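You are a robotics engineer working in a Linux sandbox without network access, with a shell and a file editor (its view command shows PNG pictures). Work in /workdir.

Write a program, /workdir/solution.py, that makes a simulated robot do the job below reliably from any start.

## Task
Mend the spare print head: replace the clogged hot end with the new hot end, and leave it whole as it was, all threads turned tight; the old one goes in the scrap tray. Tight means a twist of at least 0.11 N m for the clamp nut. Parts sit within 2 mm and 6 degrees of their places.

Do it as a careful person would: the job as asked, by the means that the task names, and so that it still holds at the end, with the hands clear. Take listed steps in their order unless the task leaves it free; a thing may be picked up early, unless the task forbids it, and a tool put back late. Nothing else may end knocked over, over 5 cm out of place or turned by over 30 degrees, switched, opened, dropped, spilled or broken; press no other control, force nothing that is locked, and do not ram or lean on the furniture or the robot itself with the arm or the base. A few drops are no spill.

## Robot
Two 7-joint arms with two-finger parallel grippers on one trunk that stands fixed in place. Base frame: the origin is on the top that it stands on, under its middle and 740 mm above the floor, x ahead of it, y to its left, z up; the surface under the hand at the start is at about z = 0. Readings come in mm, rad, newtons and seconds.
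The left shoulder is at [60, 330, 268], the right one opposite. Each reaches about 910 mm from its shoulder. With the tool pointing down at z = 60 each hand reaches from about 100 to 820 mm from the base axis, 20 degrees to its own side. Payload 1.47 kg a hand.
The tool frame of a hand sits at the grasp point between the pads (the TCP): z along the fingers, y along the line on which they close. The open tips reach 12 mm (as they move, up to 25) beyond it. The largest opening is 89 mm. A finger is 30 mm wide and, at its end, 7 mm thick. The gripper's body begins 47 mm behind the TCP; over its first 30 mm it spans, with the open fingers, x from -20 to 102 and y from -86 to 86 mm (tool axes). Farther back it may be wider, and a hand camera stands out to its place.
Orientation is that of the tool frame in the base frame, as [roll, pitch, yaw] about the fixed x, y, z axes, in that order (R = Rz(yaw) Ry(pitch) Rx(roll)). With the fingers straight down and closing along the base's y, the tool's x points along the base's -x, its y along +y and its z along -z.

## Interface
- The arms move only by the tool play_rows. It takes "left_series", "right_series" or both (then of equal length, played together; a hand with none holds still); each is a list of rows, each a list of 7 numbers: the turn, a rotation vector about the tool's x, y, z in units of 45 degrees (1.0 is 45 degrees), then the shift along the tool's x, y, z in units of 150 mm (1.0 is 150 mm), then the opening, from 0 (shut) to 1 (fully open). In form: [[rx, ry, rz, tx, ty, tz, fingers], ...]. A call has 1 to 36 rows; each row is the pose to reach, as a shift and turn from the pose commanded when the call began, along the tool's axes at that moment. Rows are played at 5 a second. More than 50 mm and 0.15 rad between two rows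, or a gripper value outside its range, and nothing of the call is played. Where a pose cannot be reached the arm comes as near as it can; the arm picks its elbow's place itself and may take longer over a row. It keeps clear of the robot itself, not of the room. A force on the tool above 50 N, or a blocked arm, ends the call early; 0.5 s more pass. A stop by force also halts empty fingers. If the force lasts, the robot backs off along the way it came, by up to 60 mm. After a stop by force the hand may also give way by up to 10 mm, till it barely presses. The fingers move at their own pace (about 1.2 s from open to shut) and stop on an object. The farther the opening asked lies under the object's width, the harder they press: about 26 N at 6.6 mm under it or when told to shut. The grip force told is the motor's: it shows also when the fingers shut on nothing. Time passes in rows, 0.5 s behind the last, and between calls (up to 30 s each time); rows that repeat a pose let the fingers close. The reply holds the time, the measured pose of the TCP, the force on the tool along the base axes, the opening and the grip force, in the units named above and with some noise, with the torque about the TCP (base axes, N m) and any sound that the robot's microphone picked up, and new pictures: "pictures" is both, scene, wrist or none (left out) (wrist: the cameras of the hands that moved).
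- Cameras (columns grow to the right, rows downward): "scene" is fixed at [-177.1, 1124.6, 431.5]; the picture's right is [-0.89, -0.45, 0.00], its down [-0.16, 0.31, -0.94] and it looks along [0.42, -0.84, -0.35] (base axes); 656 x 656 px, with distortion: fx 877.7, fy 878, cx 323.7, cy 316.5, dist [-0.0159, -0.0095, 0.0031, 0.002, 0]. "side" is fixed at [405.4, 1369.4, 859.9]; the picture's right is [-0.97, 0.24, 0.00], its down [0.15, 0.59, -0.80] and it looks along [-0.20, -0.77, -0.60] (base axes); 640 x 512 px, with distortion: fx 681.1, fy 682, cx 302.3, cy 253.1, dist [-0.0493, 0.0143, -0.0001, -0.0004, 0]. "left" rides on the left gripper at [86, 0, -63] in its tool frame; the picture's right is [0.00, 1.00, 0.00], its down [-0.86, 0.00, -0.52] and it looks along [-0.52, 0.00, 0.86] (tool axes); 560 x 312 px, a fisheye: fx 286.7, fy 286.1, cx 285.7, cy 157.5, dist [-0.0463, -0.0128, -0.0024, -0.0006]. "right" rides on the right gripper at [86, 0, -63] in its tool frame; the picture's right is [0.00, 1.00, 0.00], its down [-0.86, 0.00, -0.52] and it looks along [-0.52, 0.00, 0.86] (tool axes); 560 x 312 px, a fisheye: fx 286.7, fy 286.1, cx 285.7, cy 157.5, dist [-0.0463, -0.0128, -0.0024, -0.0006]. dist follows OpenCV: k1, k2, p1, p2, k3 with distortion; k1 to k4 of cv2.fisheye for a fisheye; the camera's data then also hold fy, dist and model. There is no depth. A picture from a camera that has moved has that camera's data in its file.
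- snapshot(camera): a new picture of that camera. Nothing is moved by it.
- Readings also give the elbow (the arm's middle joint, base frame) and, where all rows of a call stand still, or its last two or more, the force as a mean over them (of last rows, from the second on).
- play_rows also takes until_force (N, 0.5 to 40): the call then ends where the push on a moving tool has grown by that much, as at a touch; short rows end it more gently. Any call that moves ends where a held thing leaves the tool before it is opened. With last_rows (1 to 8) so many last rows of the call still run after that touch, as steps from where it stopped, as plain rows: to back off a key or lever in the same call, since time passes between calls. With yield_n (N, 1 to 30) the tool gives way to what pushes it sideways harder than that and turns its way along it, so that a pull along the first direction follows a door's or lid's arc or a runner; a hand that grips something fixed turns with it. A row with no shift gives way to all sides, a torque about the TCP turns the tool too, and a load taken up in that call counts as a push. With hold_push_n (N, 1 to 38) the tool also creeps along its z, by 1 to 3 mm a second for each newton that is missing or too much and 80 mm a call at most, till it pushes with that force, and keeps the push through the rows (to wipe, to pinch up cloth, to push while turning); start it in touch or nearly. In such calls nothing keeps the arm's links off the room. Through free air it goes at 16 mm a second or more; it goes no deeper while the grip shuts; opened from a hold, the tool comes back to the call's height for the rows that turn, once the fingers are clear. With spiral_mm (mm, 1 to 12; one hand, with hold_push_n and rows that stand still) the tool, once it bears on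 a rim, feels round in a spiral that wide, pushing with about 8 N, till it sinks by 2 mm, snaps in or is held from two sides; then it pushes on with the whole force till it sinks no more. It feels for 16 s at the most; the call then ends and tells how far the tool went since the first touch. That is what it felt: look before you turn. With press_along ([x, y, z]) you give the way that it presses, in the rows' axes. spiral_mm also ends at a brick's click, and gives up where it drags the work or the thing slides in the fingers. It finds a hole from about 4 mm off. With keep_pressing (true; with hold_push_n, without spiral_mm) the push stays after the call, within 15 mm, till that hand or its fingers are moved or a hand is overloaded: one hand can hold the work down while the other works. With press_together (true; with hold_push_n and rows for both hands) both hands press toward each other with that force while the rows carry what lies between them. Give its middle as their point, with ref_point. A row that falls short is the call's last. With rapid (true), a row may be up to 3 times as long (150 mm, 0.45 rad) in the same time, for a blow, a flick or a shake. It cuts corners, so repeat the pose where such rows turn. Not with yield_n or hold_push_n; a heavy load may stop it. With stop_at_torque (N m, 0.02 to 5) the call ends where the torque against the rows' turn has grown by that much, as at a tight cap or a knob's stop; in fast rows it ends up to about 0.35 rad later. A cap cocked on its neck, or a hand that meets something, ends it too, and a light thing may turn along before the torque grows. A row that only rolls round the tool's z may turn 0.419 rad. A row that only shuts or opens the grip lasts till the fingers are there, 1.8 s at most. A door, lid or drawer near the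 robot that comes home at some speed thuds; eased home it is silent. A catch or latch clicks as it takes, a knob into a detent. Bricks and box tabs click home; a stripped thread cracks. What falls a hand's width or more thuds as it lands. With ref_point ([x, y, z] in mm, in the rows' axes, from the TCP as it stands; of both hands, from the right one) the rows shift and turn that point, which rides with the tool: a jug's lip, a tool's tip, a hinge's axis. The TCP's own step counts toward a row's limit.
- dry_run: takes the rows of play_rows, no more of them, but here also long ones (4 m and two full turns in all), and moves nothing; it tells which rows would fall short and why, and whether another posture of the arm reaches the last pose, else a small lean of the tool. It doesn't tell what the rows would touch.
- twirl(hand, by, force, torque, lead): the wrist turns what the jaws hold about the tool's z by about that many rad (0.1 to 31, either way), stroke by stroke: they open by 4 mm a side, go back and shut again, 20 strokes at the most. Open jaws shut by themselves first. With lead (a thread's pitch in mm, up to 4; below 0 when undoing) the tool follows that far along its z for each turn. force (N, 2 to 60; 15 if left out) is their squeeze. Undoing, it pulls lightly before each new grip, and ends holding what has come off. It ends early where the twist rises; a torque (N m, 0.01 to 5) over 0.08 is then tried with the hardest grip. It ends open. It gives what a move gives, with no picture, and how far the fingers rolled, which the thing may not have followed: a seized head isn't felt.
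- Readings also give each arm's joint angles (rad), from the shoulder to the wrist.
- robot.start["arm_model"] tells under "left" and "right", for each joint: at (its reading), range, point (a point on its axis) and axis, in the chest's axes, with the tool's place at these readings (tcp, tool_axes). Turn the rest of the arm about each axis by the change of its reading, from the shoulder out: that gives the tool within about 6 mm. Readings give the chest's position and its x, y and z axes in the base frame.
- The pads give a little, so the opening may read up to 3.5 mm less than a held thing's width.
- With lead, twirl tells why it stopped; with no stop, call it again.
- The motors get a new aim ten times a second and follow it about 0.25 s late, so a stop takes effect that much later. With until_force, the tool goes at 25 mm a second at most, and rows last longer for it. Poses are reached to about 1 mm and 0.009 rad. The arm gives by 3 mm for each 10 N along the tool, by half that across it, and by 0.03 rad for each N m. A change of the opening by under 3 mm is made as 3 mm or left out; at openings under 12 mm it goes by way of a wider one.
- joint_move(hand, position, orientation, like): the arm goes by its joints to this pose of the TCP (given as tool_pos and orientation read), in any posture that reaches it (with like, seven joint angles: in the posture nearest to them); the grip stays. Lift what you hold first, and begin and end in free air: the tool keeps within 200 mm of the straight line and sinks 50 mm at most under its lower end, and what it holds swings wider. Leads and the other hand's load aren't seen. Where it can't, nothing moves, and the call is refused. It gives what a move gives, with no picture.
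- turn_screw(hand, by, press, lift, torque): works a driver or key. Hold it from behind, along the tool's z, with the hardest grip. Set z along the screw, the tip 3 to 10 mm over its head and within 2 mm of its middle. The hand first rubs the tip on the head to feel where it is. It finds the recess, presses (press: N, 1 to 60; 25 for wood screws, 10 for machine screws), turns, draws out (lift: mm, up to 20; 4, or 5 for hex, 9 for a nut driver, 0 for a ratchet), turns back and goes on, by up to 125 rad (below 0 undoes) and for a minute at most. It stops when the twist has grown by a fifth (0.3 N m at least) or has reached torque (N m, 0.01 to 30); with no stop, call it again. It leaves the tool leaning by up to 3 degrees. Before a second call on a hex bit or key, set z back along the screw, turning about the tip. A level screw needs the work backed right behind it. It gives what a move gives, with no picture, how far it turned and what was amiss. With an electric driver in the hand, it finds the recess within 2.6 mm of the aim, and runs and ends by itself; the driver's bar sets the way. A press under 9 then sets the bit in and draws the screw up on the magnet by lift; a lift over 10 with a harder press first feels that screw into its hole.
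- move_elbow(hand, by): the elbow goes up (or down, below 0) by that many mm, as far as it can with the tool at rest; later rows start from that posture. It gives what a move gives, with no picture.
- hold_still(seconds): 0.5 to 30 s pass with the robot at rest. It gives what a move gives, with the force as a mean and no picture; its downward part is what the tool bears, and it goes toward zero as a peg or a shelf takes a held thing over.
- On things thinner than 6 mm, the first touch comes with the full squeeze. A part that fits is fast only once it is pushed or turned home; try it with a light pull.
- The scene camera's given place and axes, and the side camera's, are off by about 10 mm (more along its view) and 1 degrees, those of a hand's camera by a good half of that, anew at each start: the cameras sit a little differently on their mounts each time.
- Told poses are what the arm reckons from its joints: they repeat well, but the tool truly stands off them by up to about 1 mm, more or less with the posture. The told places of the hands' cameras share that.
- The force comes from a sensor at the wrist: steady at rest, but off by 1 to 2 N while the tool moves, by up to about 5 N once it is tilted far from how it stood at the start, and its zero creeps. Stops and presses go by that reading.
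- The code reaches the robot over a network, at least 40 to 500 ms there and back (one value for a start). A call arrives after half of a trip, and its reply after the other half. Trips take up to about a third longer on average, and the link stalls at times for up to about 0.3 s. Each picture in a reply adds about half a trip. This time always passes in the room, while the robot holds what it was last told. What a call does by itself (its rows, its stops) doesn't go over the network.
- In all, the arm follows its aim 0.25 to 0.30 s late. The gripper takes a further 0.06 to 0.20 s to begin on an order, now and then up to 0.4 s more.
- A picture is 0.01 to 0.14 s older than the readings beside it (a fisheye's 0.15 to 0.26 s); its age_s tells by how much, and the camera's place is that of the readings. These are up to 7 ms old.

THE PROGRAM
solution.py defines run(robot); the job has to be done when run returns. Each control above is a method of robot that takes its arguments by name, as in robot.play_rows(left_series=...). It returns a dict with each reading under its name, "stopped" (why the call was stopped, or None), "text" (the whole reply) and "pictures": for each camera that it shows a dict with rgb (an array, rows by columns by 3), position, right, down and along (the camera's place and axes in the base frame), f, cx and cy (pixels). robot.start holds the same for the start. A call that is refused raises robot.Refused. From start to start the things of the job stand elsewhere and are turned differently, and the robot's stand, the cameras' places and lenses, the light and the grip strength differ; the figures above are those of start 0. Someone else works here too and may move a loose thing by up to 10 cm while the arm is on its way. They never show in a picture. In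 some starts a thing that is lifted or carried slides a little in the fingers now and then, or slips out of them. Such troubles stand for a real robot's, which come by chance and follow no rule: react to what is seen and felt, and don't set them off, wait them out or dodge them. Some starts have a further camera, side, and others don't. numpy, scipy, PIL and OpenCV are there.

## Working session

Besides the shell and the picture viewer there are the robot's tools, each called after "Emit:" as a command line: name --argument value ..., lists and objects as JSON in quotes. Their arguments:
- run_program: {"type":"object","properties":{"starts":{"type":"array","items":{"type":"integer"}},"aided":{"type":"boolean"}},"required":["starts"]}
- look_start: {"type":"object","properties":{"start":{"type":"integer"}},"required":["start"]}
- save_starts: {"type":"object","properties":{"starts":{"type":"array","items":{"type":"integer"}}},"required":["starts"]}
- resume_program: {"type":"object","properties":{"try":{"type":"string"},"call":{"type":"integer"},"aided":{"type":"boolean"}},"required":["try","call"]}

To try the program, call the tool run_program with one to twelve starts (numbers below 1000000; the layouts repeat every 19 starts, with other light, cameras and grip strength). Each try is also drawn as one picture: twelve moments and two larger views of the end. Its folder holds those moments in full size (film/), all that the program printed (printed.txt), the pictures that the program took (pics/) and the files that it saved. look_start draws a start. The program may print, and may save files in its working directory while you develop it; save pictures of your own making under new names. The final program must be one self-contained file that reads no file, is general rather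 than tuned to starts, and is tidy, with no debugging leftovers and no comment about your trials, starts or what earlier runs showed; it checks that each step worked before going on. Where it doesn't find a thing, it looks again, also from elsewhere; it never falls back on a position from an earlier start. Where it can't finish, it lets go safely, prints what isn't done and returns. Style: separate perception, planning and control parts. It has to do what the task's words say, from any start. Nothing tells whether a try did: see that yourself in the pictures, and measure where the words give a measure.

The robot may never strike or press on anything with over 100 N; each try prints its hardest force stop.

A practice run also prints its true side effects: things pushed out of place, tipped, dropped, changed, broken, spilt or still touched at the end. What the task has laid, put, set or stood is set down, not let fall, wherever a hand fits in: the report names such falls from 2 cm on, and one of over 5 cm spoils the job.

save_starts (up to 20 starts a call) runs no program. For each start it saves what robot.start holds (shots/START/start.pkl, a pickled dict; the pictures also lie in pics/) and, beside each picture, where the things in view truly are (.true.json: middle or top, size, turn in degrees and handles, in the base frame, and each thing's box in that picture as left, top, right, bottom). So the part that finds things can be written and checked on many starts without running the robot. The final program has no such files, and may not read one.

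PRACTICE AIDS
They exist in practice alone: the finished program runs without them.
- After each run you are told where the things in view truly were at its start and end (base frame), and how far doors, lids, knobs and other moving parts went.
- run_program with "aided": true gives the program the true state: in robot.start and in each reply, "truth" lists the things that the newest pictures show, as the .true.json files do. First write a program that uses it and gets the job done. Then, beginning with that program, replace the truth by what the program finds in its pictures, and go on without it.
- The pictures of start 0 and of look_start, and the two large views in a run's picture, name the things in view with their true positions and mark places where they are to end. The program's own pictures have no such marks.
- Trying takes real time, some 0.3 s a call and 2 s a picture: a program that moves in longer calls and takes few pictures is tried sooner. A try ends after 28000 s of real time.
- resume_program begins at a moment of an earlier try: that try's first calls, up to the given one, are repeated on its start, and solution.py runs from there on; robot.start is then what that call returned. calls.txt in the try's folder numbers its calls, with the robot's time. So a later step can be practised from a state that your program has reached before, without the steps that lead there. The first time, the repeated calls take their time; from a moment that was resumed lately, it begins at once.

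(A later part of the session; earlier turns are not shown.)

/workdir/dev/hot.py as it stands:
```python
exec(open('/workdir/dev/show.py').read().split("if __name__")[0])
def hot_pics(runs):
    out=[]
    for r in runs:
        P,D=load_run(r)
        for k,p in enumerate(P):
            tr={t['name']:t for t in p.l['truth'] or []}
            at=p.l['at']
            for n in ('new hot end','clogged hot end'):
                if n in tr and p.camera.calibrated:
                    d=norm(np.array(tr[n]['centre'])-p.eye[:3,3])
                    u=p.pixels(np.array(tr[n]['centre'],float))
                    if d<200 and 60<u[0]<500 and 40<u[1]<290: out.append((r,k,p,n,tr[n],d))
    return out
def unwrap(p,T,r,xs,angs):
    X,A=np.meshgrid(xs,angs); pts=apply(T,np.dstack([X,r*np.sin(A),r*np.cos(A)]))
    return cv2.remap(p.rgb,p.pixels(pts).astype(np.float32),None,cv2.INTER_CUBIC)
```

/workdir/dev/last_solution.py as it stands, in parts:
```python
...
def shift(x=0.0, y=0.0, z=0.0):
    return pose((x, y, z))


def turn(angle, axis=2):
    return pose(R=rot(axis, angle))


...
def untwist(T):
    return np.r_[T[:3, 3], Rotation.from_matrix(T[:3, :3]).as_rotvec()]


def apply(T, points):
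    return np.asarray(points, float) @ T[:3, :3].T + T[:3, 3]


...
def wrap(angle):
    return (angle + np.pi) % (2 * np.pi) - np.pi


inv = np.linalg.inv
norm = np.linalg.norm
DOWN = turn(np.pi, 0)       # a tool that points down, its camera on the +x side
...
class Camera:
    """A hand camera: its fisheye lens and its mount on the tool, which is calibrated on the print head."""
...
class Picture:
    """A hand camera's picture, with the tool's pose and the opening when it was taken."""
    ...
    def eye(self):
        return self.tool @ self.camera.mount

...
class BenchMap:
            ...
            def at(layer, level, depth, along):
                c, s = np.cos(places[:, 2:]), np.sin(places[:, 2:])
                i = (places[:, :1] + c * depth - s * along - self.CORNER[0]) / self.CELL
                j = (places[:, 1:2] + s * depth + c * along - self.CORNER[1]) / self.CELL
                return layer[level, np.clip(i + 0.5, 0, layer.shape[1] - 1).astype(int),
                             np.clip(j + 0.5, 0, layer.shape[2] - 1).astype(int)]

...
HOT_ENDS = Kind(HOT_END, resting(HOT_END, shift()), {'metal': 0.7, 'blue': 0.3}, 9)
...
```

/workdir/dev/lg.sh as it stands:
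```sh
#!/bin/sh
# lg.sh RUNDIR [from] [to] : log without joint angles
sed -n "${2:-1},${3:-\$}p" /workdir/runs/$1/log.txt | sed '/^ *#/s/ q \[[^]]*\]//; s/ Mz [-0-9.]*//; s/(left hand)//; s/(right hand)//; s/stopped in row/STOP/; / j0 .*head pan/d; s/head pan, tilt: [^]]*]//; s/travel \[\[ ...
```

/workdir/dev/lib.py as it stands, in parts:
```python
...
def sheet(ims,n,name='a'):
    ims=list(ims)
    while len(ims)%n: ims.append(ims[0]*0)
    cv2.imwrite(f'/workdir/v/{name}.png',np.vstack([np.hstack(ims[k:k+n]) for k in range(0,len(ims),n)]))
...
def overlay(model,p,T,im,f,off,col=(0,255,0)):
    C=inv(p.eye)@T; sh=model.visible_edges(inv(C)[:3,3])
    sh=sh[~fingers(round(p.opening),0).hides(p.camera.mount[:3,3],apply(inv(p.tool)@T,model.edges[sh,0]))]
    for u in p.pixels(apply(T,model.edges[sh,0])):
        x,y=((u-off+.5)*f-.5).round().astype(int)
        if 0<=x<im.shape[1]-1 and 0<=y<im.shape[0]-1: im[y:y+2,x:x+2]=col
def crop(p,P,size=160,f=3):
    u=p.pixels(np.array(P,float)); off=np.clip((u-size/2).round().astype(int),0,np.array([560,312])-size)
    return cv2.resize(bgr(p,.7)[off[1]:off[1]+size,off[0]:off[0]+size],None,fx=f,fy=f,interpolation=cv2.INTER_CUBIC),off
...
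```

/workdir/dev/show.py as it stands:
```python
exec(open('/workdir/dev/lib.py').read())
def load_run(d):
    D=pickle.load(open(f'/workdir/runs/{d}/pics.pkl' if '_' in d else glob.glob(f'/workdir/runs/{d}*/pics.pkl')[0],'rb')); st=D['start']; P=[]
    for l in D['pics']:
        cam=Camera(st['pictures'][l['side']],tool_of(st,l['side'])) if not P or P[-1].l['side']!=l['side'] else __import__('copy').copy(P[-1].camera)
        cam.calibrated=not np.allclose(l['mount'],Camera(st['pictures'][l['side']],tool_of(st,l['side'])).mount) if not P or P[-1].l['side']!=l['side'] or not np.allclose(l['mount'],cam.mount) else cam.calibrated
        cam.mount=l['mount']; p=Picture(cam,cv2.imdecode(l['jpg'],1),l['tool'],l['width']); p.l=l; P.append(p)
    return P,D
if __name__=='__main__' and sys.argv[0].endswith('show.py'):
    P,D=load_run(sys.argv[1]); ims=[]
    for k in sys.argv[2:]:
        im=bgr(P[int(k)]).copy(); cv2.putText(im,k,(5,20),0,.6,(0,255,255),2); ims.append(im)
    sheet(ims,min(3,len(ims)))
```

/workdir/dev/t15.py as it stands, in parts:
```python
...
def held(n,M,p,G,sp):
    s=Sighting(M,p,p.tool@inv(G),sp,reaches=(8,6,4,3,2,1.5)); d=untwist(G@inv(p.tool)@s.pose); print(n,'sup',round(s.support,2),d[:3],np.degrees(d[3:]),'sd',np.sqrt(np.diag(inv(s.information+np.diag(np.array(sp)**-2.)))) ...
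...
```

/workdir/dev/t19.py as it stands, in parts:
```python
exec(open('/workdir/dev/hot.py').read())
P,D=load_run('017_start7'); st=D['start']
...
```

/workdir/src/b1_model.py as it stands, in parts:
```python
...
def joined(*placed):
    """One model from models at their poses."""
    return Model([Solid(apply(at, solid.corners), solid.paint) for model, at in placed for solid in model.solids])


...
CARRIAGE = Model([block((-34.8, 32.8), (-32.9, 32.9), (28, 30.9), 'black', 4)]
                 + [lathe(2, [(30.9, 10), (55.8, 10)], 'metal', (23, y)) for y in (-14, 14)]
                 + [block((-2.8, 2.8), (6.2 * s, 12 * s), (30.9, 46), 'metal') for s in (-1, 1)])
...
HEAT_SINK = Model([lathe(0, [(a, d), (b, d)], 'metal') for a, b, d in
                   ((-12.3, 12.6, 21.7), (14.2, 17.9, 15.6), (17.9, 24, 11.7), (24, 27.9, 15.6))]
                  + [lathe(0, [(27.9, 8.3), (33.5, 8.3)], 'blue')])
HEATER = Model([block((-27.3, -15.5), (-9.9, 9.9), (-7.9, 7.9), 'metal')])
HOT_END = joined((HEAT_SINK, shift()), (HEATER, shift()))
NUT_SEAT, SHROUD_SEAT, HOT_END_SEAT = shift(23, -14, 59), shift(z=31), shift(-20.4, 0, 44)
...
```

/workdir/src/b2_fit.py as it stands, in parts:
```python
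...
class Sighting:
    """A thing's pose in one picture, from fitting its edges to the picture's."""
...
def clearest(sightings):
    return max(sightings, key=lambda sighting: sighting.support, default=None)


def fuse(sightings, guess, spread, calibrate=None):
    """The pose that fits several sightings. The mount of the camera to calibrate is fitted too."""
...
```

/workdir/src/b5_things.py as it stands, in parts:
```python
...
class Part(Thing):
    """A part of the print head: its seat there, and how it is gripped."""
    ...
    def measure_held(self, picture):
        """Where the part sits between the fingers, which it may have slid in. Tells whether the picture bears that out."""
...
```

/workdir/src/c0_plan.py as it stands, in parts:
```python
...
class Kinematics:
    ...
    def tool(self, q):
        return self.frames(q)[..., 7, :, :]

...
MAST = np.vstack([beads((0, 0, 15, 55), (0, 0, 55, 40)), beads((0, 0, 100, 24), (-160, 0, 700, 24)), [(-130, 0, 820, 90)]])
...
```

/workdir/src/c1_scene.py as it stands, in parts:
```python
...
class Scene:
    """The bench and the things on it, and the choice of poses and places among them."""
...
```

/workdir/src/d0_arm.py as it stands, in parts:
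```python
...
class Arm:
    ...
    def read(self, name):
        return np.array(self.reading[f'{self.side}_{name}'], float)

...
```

```bash
cd /workdir && cat > dev/t20.py <<'EOF'
exec(open('/workdir/dev/hot.py').read())
H=hot_pics([os.path.basename(d) for d in sorted(glob.glob('/workdir/runs/021_*')+glob.glob('/workdir/runs/017_*'))])
H=[h for h in H if h[5]<175]
pickle.dump([(r,k,dict(tool=p.tool,rgb=p.rgb.astype(np.uint8),opening=p.opening,cam=p.camera.__dict__,l={a:b for a,b in p.l.items() if a!='jpg'}),n,t,d) for r,k,p,n,t,d in H],open('/workdir/dev/hot.pkl','wb'))
print(len(H))
EOF
python3 dev/t20.py; cat >> dev/hot.py <<'EOF'
def load_hot(f='hot'):
    out=[]
    for r,k,q,n,t,d in pickle.load(open(f'/workdir/dev/{f}.pkl','rb')):
        c=Camera.__new__(Camera); c.__dict__=q['cam']; p=Picture(c,q['rgb'],q['tool'],q['opening']); p.l=q['l']; out.append((r,k,p,n,t,d))
    return out
EOF
cat > dev/t21.py <<'EOF'
exec(open('/workdir/dev/hot.py').read())
H=load_hot(); ims=[]
grip=shift(z=19.5)@DOWN
for r,k,p,n,t,d in H:
    if (r,k) in (('021_start2',40),('021_start2',43),('021_start13',36),('021_start13',43),('021_start2',36),('021_start8',55),('021_start9',42),('021_start9',48)):
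        im,off=crop(p,t['centre'],130,3)
        if p.l['held'] is not None:
            part=Part('x',HOT_ENDS,HOT_END_SEAT,shift(z=19.5),22,34); part.held=p.l['held']; part.measure_held(p)
            overlay(HEAT_SINK,p,p.tool@part.held,im,3,off); print(r,k,untwist(grip@part.held)[:3],apply(grip@inv(p.tool),t['centre']))
        cv2.putText(im,f'{r[9:]}:{k} t{t["tilt"]}',(5,20),0,.6,(0,255,255),2); ims.append(im)
sheet(ims,4)
EOF
python3 dev/t21.py
```

```text
186
021_start13 36 [ 0.94 -0.25  0.24] [ 1.42 -0.69 -1.8 ]
021_start13 43 [ 0.   -0.06 -3.23] [ 1.24  0.3  -4.42]
021_start2 40 [1.54 0.47 0.56] [ 0.43  0.61 -0.2 ]
021_start2 43 [1.9  0.53 0.98] [ 0.09  0.09 -0.54]
```

View /workdir/v/a.png

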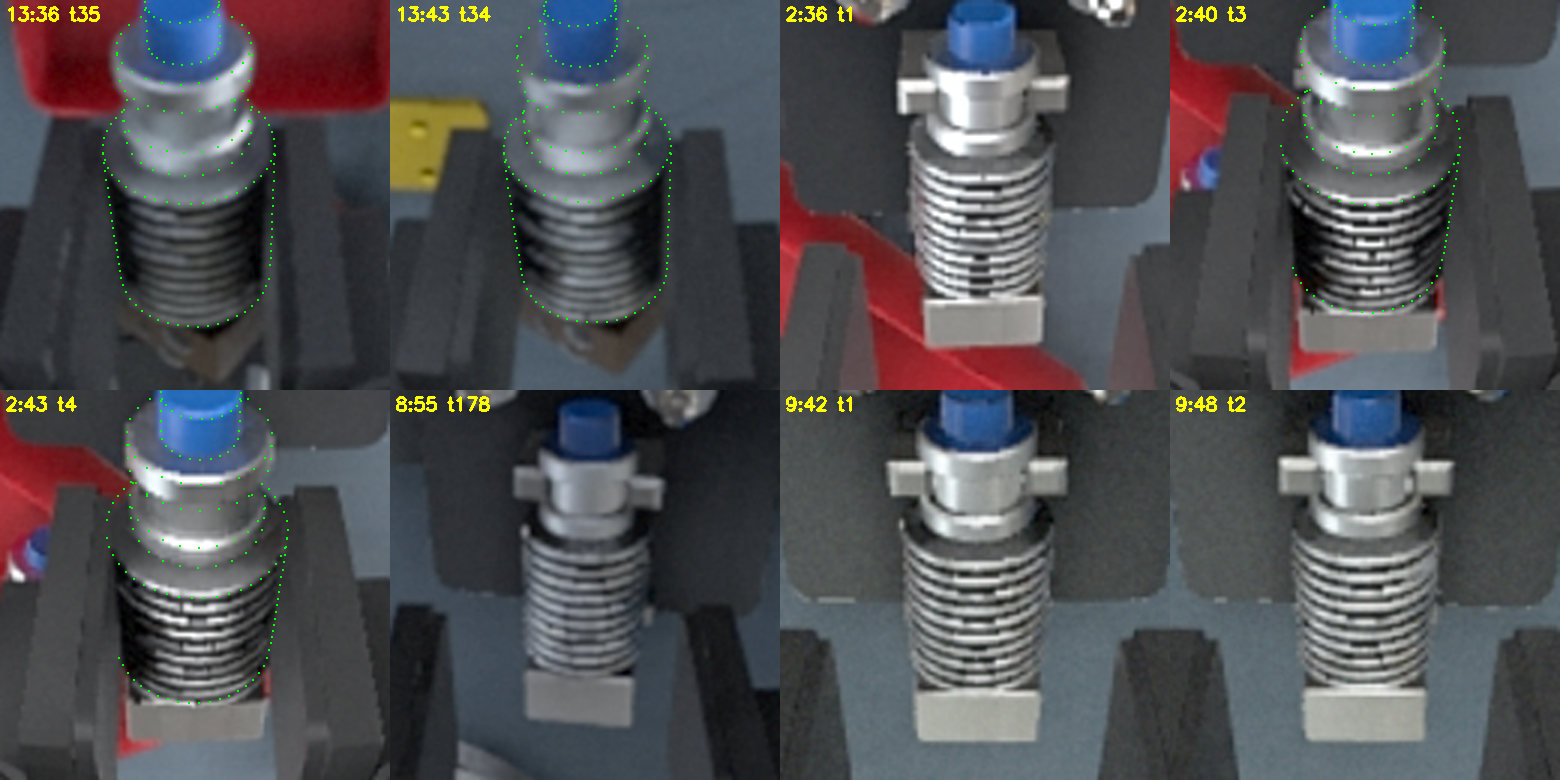

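```bash
cd /workdir && dev/lg.sh 021_start2 222 232 | cut -c1-150; dev/lg.sh 021_start2 268 310 | cut -c1-150
```

```text
   travel .. [print_head] -> 0 q [1.45, 0.16, 0.05, 2.11, -0.01, 0.87, 2.29]
   measure_held pic28 -> True [0.39, 0.11, -1.33, 0.0, -1.7, 0.2] sup 0.62
  insert new_end (-20.40 0.00 44.00 | 0.0 0.0 0.0) -> (112.98 -141.90 -0.13 | -0.0 -0.0 45.4) 
   #252 t484 p6 [98.5, -155.8, 92.9] yaw 45 w 21.6 F [0.6, -0.2, -0.6]  err [-0.4, 0.3, 0.1]
   measure_held pic29 -> True [0.28, 0.15, -1.37, 0.01, -1.66, 0.14] sup 0.63
   sight_head pic29 -> (112.98 -141.90 -0.13 | -0.0 -0.0 45.4) 
   lower (98.98 -156.29 64.74 | 180.0 1.7 45.2) 12 1.50 -> 0.86 
    #255 t487 p2 {'until': 6}[99.0, -155.7, 76.2] yaw 45 w 21.6 F [0.9, -0.1, -0.5]  err [0.0, 0.6, -0.5]
    #256 t493 p24 {'until': 3.5}[99.3, -156.1, 65.6] yaw 45 w 21.6 F [0.5, -0.2, 0.5] STOP 24 : force err [0.3, 0.2, 2.4]
  let_go_seated new_end -> [0.22, 0.12, -0.57, 13.88, -1.74, -0.11] 
   #257 t494 p2 [99.3, -156.1, 65.6] yaw 45 w 34.4 F [0.6, -0.1, -0.2]  err [0.3, 0.2, -0.0]
  travel .. [print_head] -> 0 q [1.38, 0.17, 0.12, 2.1, -0.03, 0.87, 2.3]
  home_in new_end (-0.00 -0.00 19.50 | 180.0 0.0 0.0) -> True 
   sight_head pic37 -> (112.99 -141.88 0.48 | -0.0 0.0 45.3) 
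   #295 t544 p3 {'until': 8}[98.5, -156.1, 98.5] yaw 45 w 33.6 F [0.9, 0.3, 0.0]  err [-0.1, 0.3, -0.5]
   sight_head pic38 -> (112.77 -141.76 0.29 | -0.0 0.0 45.2) 
   #298 t548 p2 {'until': 8}[98.7, -155.8, 75.9] yaw 45 w 33.6 F [0.6, 0.2, -0.3]  err [0.3, 0.4, 0.1]
   #299 t550 p10 {'until': 5}[98.4, -156.0, 63.8] yaw 45 w 33.6 F [0.7, 0.0, -0.1]  err [-0.0, 0.2, 0.0]
  shut_on new_end -> True 
   #300 t552 p2 [98.5, -156.1, 64.0] yaw 45 w 22.0 F [0.9, -0.1, -0.2]  err [0.1, 0.1, 0.2]
  #301 t554 p8 {'until': 15}[98.0, -156.4, 83.9] yaw 45 w 22.0 F [0.6, 0.2, -1.0]  err [-0.4, -0.2, 0.1]
  #302 t556 p4 [98.5, -156.2, 140.1] yaw 45 w 22.0 F [0.8, 0.3, -0.8]  err [0.1, 0.0, 0.1]
 fit_hot_end new_end !! Trouble('the new hot end does not go into its place')
  carry_over new_end [[0,(98.63 -156.16 44.00 | 0.0 0.0 45.2)]] [print_head] -> [(98.63 -156.16 44.00 | 0.0 0.0 45.2),pic39] 
   travel .. [print_head] -> 0 q [1.37, 0.17, 0.13, 2.11, -0.03, 0.87, 2.3]
   measure_held pic39 -> True [0.94, 0.26, 0.24, 0.0, -2.6, 0.14] sup 0.62
  insert new_end (-20.40 0.00 44.00 | 0.0 0.0 0.0) !! Trouble('the new hot end does not go into its place')
   #306 t560 p6 [98.6, -155.9, 91.5] yaw 45 w 22.0 F [1.0, 0.3, -0.5]  err [-0.2, 0.5, 0.2]
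   measure_held pic40 -> True [1.54, 0.47, 0.56, 0.01, -3.27, -0.27] sup 0.62
   sight_head pic40 -> (112.85 -142.06 0.09 | -0.0 -0.0 45.4) 
   lower (98.54 -157.24 63.08 | 180.0 3.3 45.7) 12 1.50 -> 9.22 
    #309 t563 p2 {'until': 6}[98.8, -156.5, 75.5] yaw 46 w 22.0 F [0.9, 0.5, -0.6]  err [0.3, 0.7, 0.4]
    #310 t565 p24 {'until': 3.5}[98.5, -157.0, 72.3] yaw 46 w 22.0 F [0.6, 0.5, 0.5] STOP 9 : force err [-0.0, 0.2, 10.7]
   slide_in [0.7, 0.7, 0.0] -> 65.60 
    #311 t568 p10 [97.8, -157.8, 72.5] yaw 46 w 22.0 F [1.0, 0.9, 2.6]  err [0.3, 0.5, 0.2]
    #312 t571 p13 [99.0, -156.8, 72.3] yaw 46 w 22.0 F [-0.8, -0.4, 2.6]  err [-0.6, -0.6, 0.6]
    #313 t575 p19 [96.6, -158.9, 72.5] yaw 46 w 22.0 F [1.9, 2.1, 3.4]  err [0.2, 0.5, 1.0]
    #314 t581 p25 [99.8, -155.4, 66.5] yaw 46 w 22.0 F [-0.8, -1.9, 0.6]  err [-0.8, -0.3, -5.2]
    #315 t584 p10 [99.9, -155.7, 65.6] yaw 46 w 22.0 F [0.1, 0.2, 2.5]  err [0.1, -0.3, -0.1]
   #316 t585 p4 [98.1, -157.4, 91.0] yaw 46 w 22.0 F [1.1, 0.1, -0.5]  err [-0.4, -0.2, -0.1]
   measure_held pic41 -> True [1.63, 0.55, 0.67, 0.01, -3.45, -0.31] sup 0.62
   sight_head pic41 -> (112.92 -141.70 0.19 | -0.0 0.0 45.3) 
   lower (98.61 -156.94 63.09 | 180.0 3.4 45.6) 12 1.50 -> 9.11 
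    #319 t588 p2 {'until': 6}[98.4, -156.8, 75.7] yaw 46 w 22.0 F [0.8, 0.2, -0.4]  err [-0.2, 0.1, 0.6]
    #320 t591 p24 {'until': 3.5}[98.5, -157.0, 72.2] yaw 46 w 22.0 F [0.8, 0.2, 0.7] STOP 10 : force err [-0.1, -0.1, 10.6]
   slide_in [0.7, 0.7, -0.0] -> 65.10 
    #321 t593 p10 [97.6, -158.1, 72.4] yaw 46 w 22.0 F [2.0, 0.8, 2.7]  err [0.0, -0.1, 0.2]
    #322 t597 p13 [98.9, -156.8, 72.2] yaw 46 w 22.0 F [0.6, -1.5, 2.5]  err [-0.8, -0.9, 0.6]
    #323 t601 p19 [96.7, -159.0, 72.2] yaw 46 w 22.0 F [2.3, 2.2, 3.9]  err [0.2, 0.1, 0.8]
    #324 t607 p25 [99.8, -155.0, 67.7] yaw 46 w 22.0 F [0.8, -0.3, -0.6]  err [-0.9, -0.2, -3.7]
    #325 t609 p10 [99.6, -155.5, 65.1] yaw 46 w 22.0 F [3.1, -0.5, 2.6]  err [-0.2, -0.5, -1.8]
   #326 t611 p4 [97.3, -157.4, 90.3] yaw 46 w 22.0 F [0.9, 0.4, -0.7]  err [-1.3, -0.5, -0.8]
   measure_held pic42 -> True [1.76, 0.57, 0.82, 0.01, -3.83, -0.3] sup 0.66
   sight_head pic42 -> (112.89 -141.57 0.25 | -0.0 0.0 45.2) 
```

```bash
cd /workdir && cat > dev/t22.py <<'EOF'
exec(open('/workdir/dev/hot.py').read())
sc=Scene(MAST); out=[]
mid={'clamp nut':(0,0,11),'fan shroud':(-2,0,19),'new hot end':(0,0,0),'clogged hot end':(0,0,0)}
for d in sorted(glob.glob('/workdir/runs/021_*')+glob.glob('/workdir/runs/017_*')):
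    r=os.path.basename(d); P,D=load_run(r); line=''; last=None
    for k,p in enumerate(P):
        if p.l['held'] is None: last=None; continue
        T=p.tool@p.l['held']
        tr=[t for t in p.l['truth'] if t['name'] in mid]
        if not tr: continue
        t=min(tr,key=lambda t:norm(apply(T,mid[t['name']])-t['centre'])); part=[q for q in sc.parts if q.name==t['name']][0]
        v=apply(part.grip@inv(p.tool),t['centre'])-mid[t['name']]
        if norm(v)>25: continue
        line+=(' | '+t['name'].split()[0][:3] if t['name']!=last else '')+' %.0f,%.0f'%(v[0],v[2])+('t%d'%t['tilt'] if 'hot' not in t['name'] and t['tilt']>1 else ''); last=t['name']
        out.append((r,k,dict(tool=p.tool,rgb=p.rgb.astype(np.uint8),opening=p.opening,cam=p.camera.__dict__,l={a:b for a,b in p.l.items() if a!='jpg'}),t['name'],t,v))
    print(r[9:],line)
pickle.dump(out,open('/workdir/dev/held.pkl','wb'))
EOF
python3 dev/t22.py
```

```text
0  | cla 0,4 | fan -0,1 | clo -0,0 | new 0,-1 1,-0 1,-1 -0,-1 | fan 0,-1 -0,-0 | cla -0,0 -0,0
5  | cla -0,5t6 | fan -0,1 | clo -0,0 | new -1,1 -1,-0 -0,1 -1,1 -1,-0 -0,0 -0,1 -1,-0 -0,0 -0,0 -0,0
7  | cla -1,4 | fan -0,-0 | clo 0,-0
1 
10  | cla 0,5
11 
13  | cla 0,4t3 | fan 0,-8 | clo -1,0 | clo 1,-2 1,-1 1,-1 1,-1 1,-1 0,-2 0,-2 1,-4
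15  | cla 0,5 | fan 0,-1 | clo -1,-0 | new 0,-0 1,-0 | fan 0,-0 1,0 | cla -0,-0 0,-0
2  | cla 0,4 | fan -1,0 | clo 0,-1 | new 1,-1 0,-2 | new -0,-0 0,-0 -0,-0 -0,-1 0,-1 0,0 -0,-0 -0,-0 -1,-0
3  | cla 0,5
4  | cla -0,3t3
6  | cla 0,4
7  | cla 0,5 | fan 1,0 | clo 1,0 | new 0,-2 -0,-2 | new -1,-0 -1,-0 | fan 0,-0 -1,-0 | cla -0,0 0,-0
8  | cla 0,5 | fan -1,-0 | clo -0,-0 | new -0,1 | new -1,-0 -1,-0 | fan -1,-7t3 -1,-7 | cla -0,-0 0,-0
9  | cla -1,4 | fan -0,-5t3 | clo -0,1 | clo 1,0 | new 0,0 1,0 | fan 0,-1 0,-0 | cla 0,0 -1,-1
```

```bash
cd /workdir && cat > dev/t23.py <<'EOF'
exec(open('/workdir/dev/hot.py').read())
H=load_hot('held'); sc=Scene(MAST)
def est(part,p,spread,zs=(0,4,8),blur=None,prior=None):
    G=p.tool@inv(part.grip)
    S=[Sighting(part.body,p,G@shift(z=-z),spread,reaches=(6,4,3,2,1.5)) for z in zs]
    b=clearest(S); T=b.pose
    if blur:
        ray=apply(inv(T),p.eye[:3,3]); ray=np.r_[ray/norm(ray)*blur[0],0,0,0]; pit=np.r_[0,0,0,0,blur[1],0]
        b.information=b.information@inv(np.eye(6)+(np.outer(ray,ray)+np.outer(pit,pit))@b.information)
        T=fuse([b],G,prior)
    return untwist(inv(G)@T),b.support
import collections
for kind in ('hot','fan','nut'):
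  for name,kw in (('loose',dict(spread=(2,.5,3,.005,.07,.015))),('tight',dict(spread=(.1,.3,3,.005,.003,.01))),
     ('blur',dict(spread=(1,.5,3,.005,.03,.015),blur=(2,.03),prior=(.7,.3,5,.005,.03,.01))),
     ('blur2',dict(spread=(.3,.3,3,.005,.01,.01),blur=(2,.03),prior=(.7,.3,5,.005,.03,.01)))):
    E=[]
    for r,k,p,n,t,v in H:
        if kind not in n: continue
        part=[q for q in sc.parts if q.name==n][0]
        e,s=est(part,p,zs=(0,4,8,-4) if kind=='nut' else (0,4,8),**kw); E.append((e[0]-v[0],e[2]-v[2],e[4]*57.3,s,t['tilt']))
    E=np.array(E); print(kind,name,len(E),'mean',E[:,:3].mean(0),'sd',E[:,:3].std(0),'max',abs(E[:,:3]).max(0),'sup',E[:,3].min().round(2),E[:,3].mean().round(2))
    if kind!='hot' and name in('loose','blur'): print('   ',[(round(a[2],1),int(a[4])) for a in E.tolist() if a[4]>1 or abs(a[2])>1.5])
EOF
python3 dev/t23.py
```

```text
hot loose 55 mean [-0.43 -0.62 -0.85] sd [0.89 1.23 1.29] max [2.96 3.6  6.28] sup 0.49 0.64
hot tight 55 mean [-0.04  0.24 -0.01] sd [0.59 0.48 0.03] max [1.42 1.23 0.05] sup 0.43 0.6
hot blur 55 mean [-0.1  -0.15 -0.29] sd [0.55 0.75 0.43] max [1.31 2.26 1.38] sup 0.52 0.65
hot blur2 55 mean [-0.05  0.04 -0.1 ] sd [0.58 0.55 0.11] max [1.38 1.24 0.33] sup 0.49 0.61
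fan loose 19 mean [0.04 0.06 0.47] sd [0.68 0.41 1.18] max [1.58 0.73 3.2 ] sup 0.58 0.7
    [(3.2, 3), (3.0, 1), (3.2, 3)]
fan tight 19 mean [ 0.11 -0.12  0.04] sd [0.55 0.56 0.13] max [1.31 1.54 0.25] sup 0.45 0.65
fan blur 19 mean [0.11 0.16 0.22] sd [0.55 0.41 0.52] max [1.28 0.89 1.43] sup 0.58 0.7
    [(1.4, 3), (1.4, 3)]
fan blur2 19 mean [0.14 0.02 0.11] sd [0.6  0.37 0.23] max [1.53 0.74 0.66] sup 0.5 0.68
nut loose 23 mean [-0.49 -0.34  0.46] sd [0.63 0.42 1.69] max [2.02 1.31 5.19] sup 0.54 0.66
    [(-5.2, 6), (-1.9, 1), (3.3, 3), (1.6, 0), (3.1, 3), (1.7, 0)]
nut tight 23 mean [0.05 0.05 0.  ] sd [0.35 0.36 0.01] max [0.8  0.79 0.02] sup 0.39 0.6
nut blur 23 mean [-0.05 -0.    0.06] sd [0.35 0.29 0.37] max [0.59 0.7  1.16] sup 0.52 0.64
    [(-1.2, 6), (0.7, 3), (0.4, 3)]
nut blur2 23 mean [ 0.01  0.01 -0.01] sd [0.37 0.34 0.06] max [0.71 0.75 0.17] sup 0.39 0.6
```

```bash
cd /workdir && cat > dev/t24.py <<'EOF'
exec(open('/workdir/dev/hot.py').read())
H=[h for h in load_hot() if h[4]['centre'][2]==44 and h[3]=='new hot end' and h[2].l['held'] is None and 28<h[2].opening<40 and h[2].tool[2,3]<145]
print(len(H))
def roll(p,at,sp,blk,re=(3,2,1.5)):
    fit=lambda a:Sighting(blk,p,at@turn(a,0),sp,re,[(HEAT_SINK,at)])
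    b=clearest(fit(a) for a in np.arange(-9,9)*np.pi/18)
    for _ in range(2): b=fit(untwist(inv(at)@b.pose)[3])
    return np.degrees(wrap(2*untwist(inv(at)@b.pose)[3])/2)
R=[]
for r,k,p,n,t,d in H:
    head=p.l['at']['print head']; scr=[(CARRIAGE,head)]
    head=fuse([Sighting(joined((CARRIAGE,shift()),(HOT_END,HOT_END_SEAT)),p,head,(2,2,1,.003,.003,.02))],head,(0.7, 0.7, 0.4, 0.001, 0.001, 0.004))
    seat=head@HOT_END_SEAT
    b=clearest(Sighting(HEAT_SINK,p,seat@shift(z=z),(.3,.5,3,.001,.02,.01),screens=[(CARRIAGE,head)]) for z in (0,3,6))
    row=[roll(p,b.pose,(1,.4,.5,.1,.003,.003),HEATER),roll(p,seat,(1,.3,.5,.1,.003,.003),HEATER),roll(p,seat,(1,2,1,.1,.003,.003),HEATER),roll(p,seat,(1,.1,1,.1,.003,.001),HEATER,(4,3,2,1.5))]
    tt=min(t['tilt'],180-t['tilt']); R.append([abs(v)-tt for v in row])
    print(r[9:],k,round(d),'t',tt,np.round(row,1),untwist(inv(seat)@b.pose)[:3].round(1))
R=np.array(R); print(np.sqrt(np.mean(np.minimum(R**2,100),0)),np.median(abs(R),0))
EOF
python3 dev/t24.py | cut -c1-80
```

```text
52
0 38 148 t 68 [69.4 69.2 69.2 68.9] [0.  0.1 0.4]
0 39 149 t 78 [77.6 77.4 77.3 77.4] [0.1 0.2 0.3]
0 40 149 t 78 [78.  77.8 77.6 77.8] [0.1 0.1 0.4]
15 31 133 t 1 [-0.7 -0.2 -0.  -0.3] [-0.  -0.2 -0.1]
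15 32 173 t 1 [ 0.8 -0.3 -0.1 -0.4] [0.  0.1 0.6]
15 33 139 t 1 [-0.1 -0.4 -1.5  0.2] [-0.1  0.1 -0.7]
15 34 135 t 5 [4.  3.9 4.3 3.5] [-0.1  0.2 -0.8]
15 35 173 t 5 [4.6 4.3 5.4 4. ] [0.  0.  0.3]
15 36 139 t 5 [6.8 3.8 4.4 3.2] [-0.2  0.4 -0.7]
15 37 135 t 0 [ 0.1 -0.1  1.1 -0.4] [-0.1 -0.2 -0.6]
2 30 137 t 14 [14.  13.6 13.5 13.7] [ 0.   0.1 -0.5]
2 31 174 t 14 [13.6 14.  14.  13.9] [ 0.  -0.1  0.5]
2 32 141 t 14 [12.7 12.8 12.8 12.8] [0.1 0.  0.4]
2 33 138 t 5 [6.2 6.1 5.8 5.2] [-0.2  0.3 -0.6]
2 34 174 t 5 [3.1 1.7 4.3 1.4] [0.  0.1 1.1]
2 35 142 t 5 [4.6 3.  3.6 2.5] [0.1 0.2 0.7]
2 36 138 t 1 [ 0.1  0.1 -1.3  0.3] [0.1 0.1 1.2]
2 37 174 t 1 [1.1 0.6 0.2 0.8] [0.  0.2 0.5]
2 38 140 t 1 [ 0.6  0.1  2.4 -0.2] [-0.1  0.1 -0.4]
7 37 144 t 13 [-14.  -13.9 -14.2 -13.8] [-0.  -0.1 -0.5]
7 39 147 t 13 [-12.  -11.7 -10.1 -11.8] [-0.1 -0.1 -0.6]
7 40 144 t 2 [2.3 0.9 2.1 1.1] [-0.   0.   0.7]
7 42 146 t 2 [2.4 2.3 2.6 1.4] [0.1 0.2 0.9]
7 45 142 t 0 [85.   1.4  2.2  1.2] [ 0.  -0.1 -0.3]
7 47 148 t 0 [-1.1 -1.3 -1.3 -1.3] [-0.  -0.2 -0.4]
7 48 144 t 28 [-26.  -25.9 -25.9 -26.1] [-0.1 -0.  -0.5]
7 50 147 t 28 [-24.9 -25.6 -25.4 -26. ] [0.  0.  0.4]
7 51 143 t 2 [3.1 1.7 2.2 1.5] [0.1 0.1 0.5]
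7 53 148 t 2 [1.5 1.3 1.3 1.3] [-0.   0.1 -0.1]
7 54 145 t 1 [-0.1 -1.1 -1.1 -1. ] [-0.   0.1 -0.4]
8 46 153 t 14 [-14.5 -14.8 -14.  -15.1] [-0.1 -0.1 -1. ]
8 48 158 t 14 [-14.9 -15.  -14.3 -87.7] [0.1 0.2 0.1]
8 49 155 t 39 [-40.  -40.1 -39.9 -40. ] [0.  0.2 0.6]
8 51 159 t 39 [-38.7 -39.4 -39.3 -39.4] [-0.1  0.  -0.5]
8 52 154 t 16 [-17.8 -17.6 -17.4 -17.6] [0.  0.2 0.2]
8 54 159 t 16 [-13.1 -15.9 -12.8 -16.5] [-0.1  0.  -1.1]
8 55 154 t 2 [2.5 1.4 2.1 0.3] [0.1 0.3 0.6]
8 65 166 t 2 [1.3 1.8 2.3 1.5] [-0.1 -0.2  0.8]
9 42 131 t 1 [ 0.4 -0.4 -1.   0.1] [-0.2  0.1 -0.7]
9 43 172 t 1 [-2.5 -2.2 -3.1 -1.6] [0.  0.  0.2]
9 44 138 t 1 [-2.3  0.1  0.4  0.1] [-0.1  0.1 -0.6]
9 45 133 t 5 [-4.8 -4.6 -4.7 -4.6] [-0.1 -0.1 -0.6]
9 46 171 t 5 [-4.4 -3.2 -3.3 -3.2] [ 0.1 -0.2  0.5]
9 47 137 t 5 [-4.9 -5.2 -5.7 -5.3] [-0.  -0.1  0.2]
9 48 134 t 2 [ 1.5  1.  -3.3  0.9] [-0.1  0.2 -0.5]
9 49 172 t 2 [1.6 1.4 2.3 0.8] [-0.1  0.1 -0.7]
9 50 138 t 2 [-0.   1.8  2.2  1.6] [-0.2 -0.  -0.7]
9 51 135 t 6 [-7.8 -6.7 -7.  -6.8] [-0.  -0.2 -0.6]
9 52 172 t 6 [-5.1 -4.4 -6.2 -4.8] [ 0.1 -0.1  0.5]
9 53 139 t 6 [-6.2 -6.1 -5.2 -6.4] [ 0.  -0.1  0.5]
9 54 135 t 1 [-1.3 -1.3 -1.6 -1.1] [-0.  -0.1  0.6]
9 64 165 t 1 [  6.4  85.4  88.4 -89.2] [-0.1  0.4  6.2]
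[1.92 1.76 1.79 2.26] [0.81 0.8  0.71 0.83]
```

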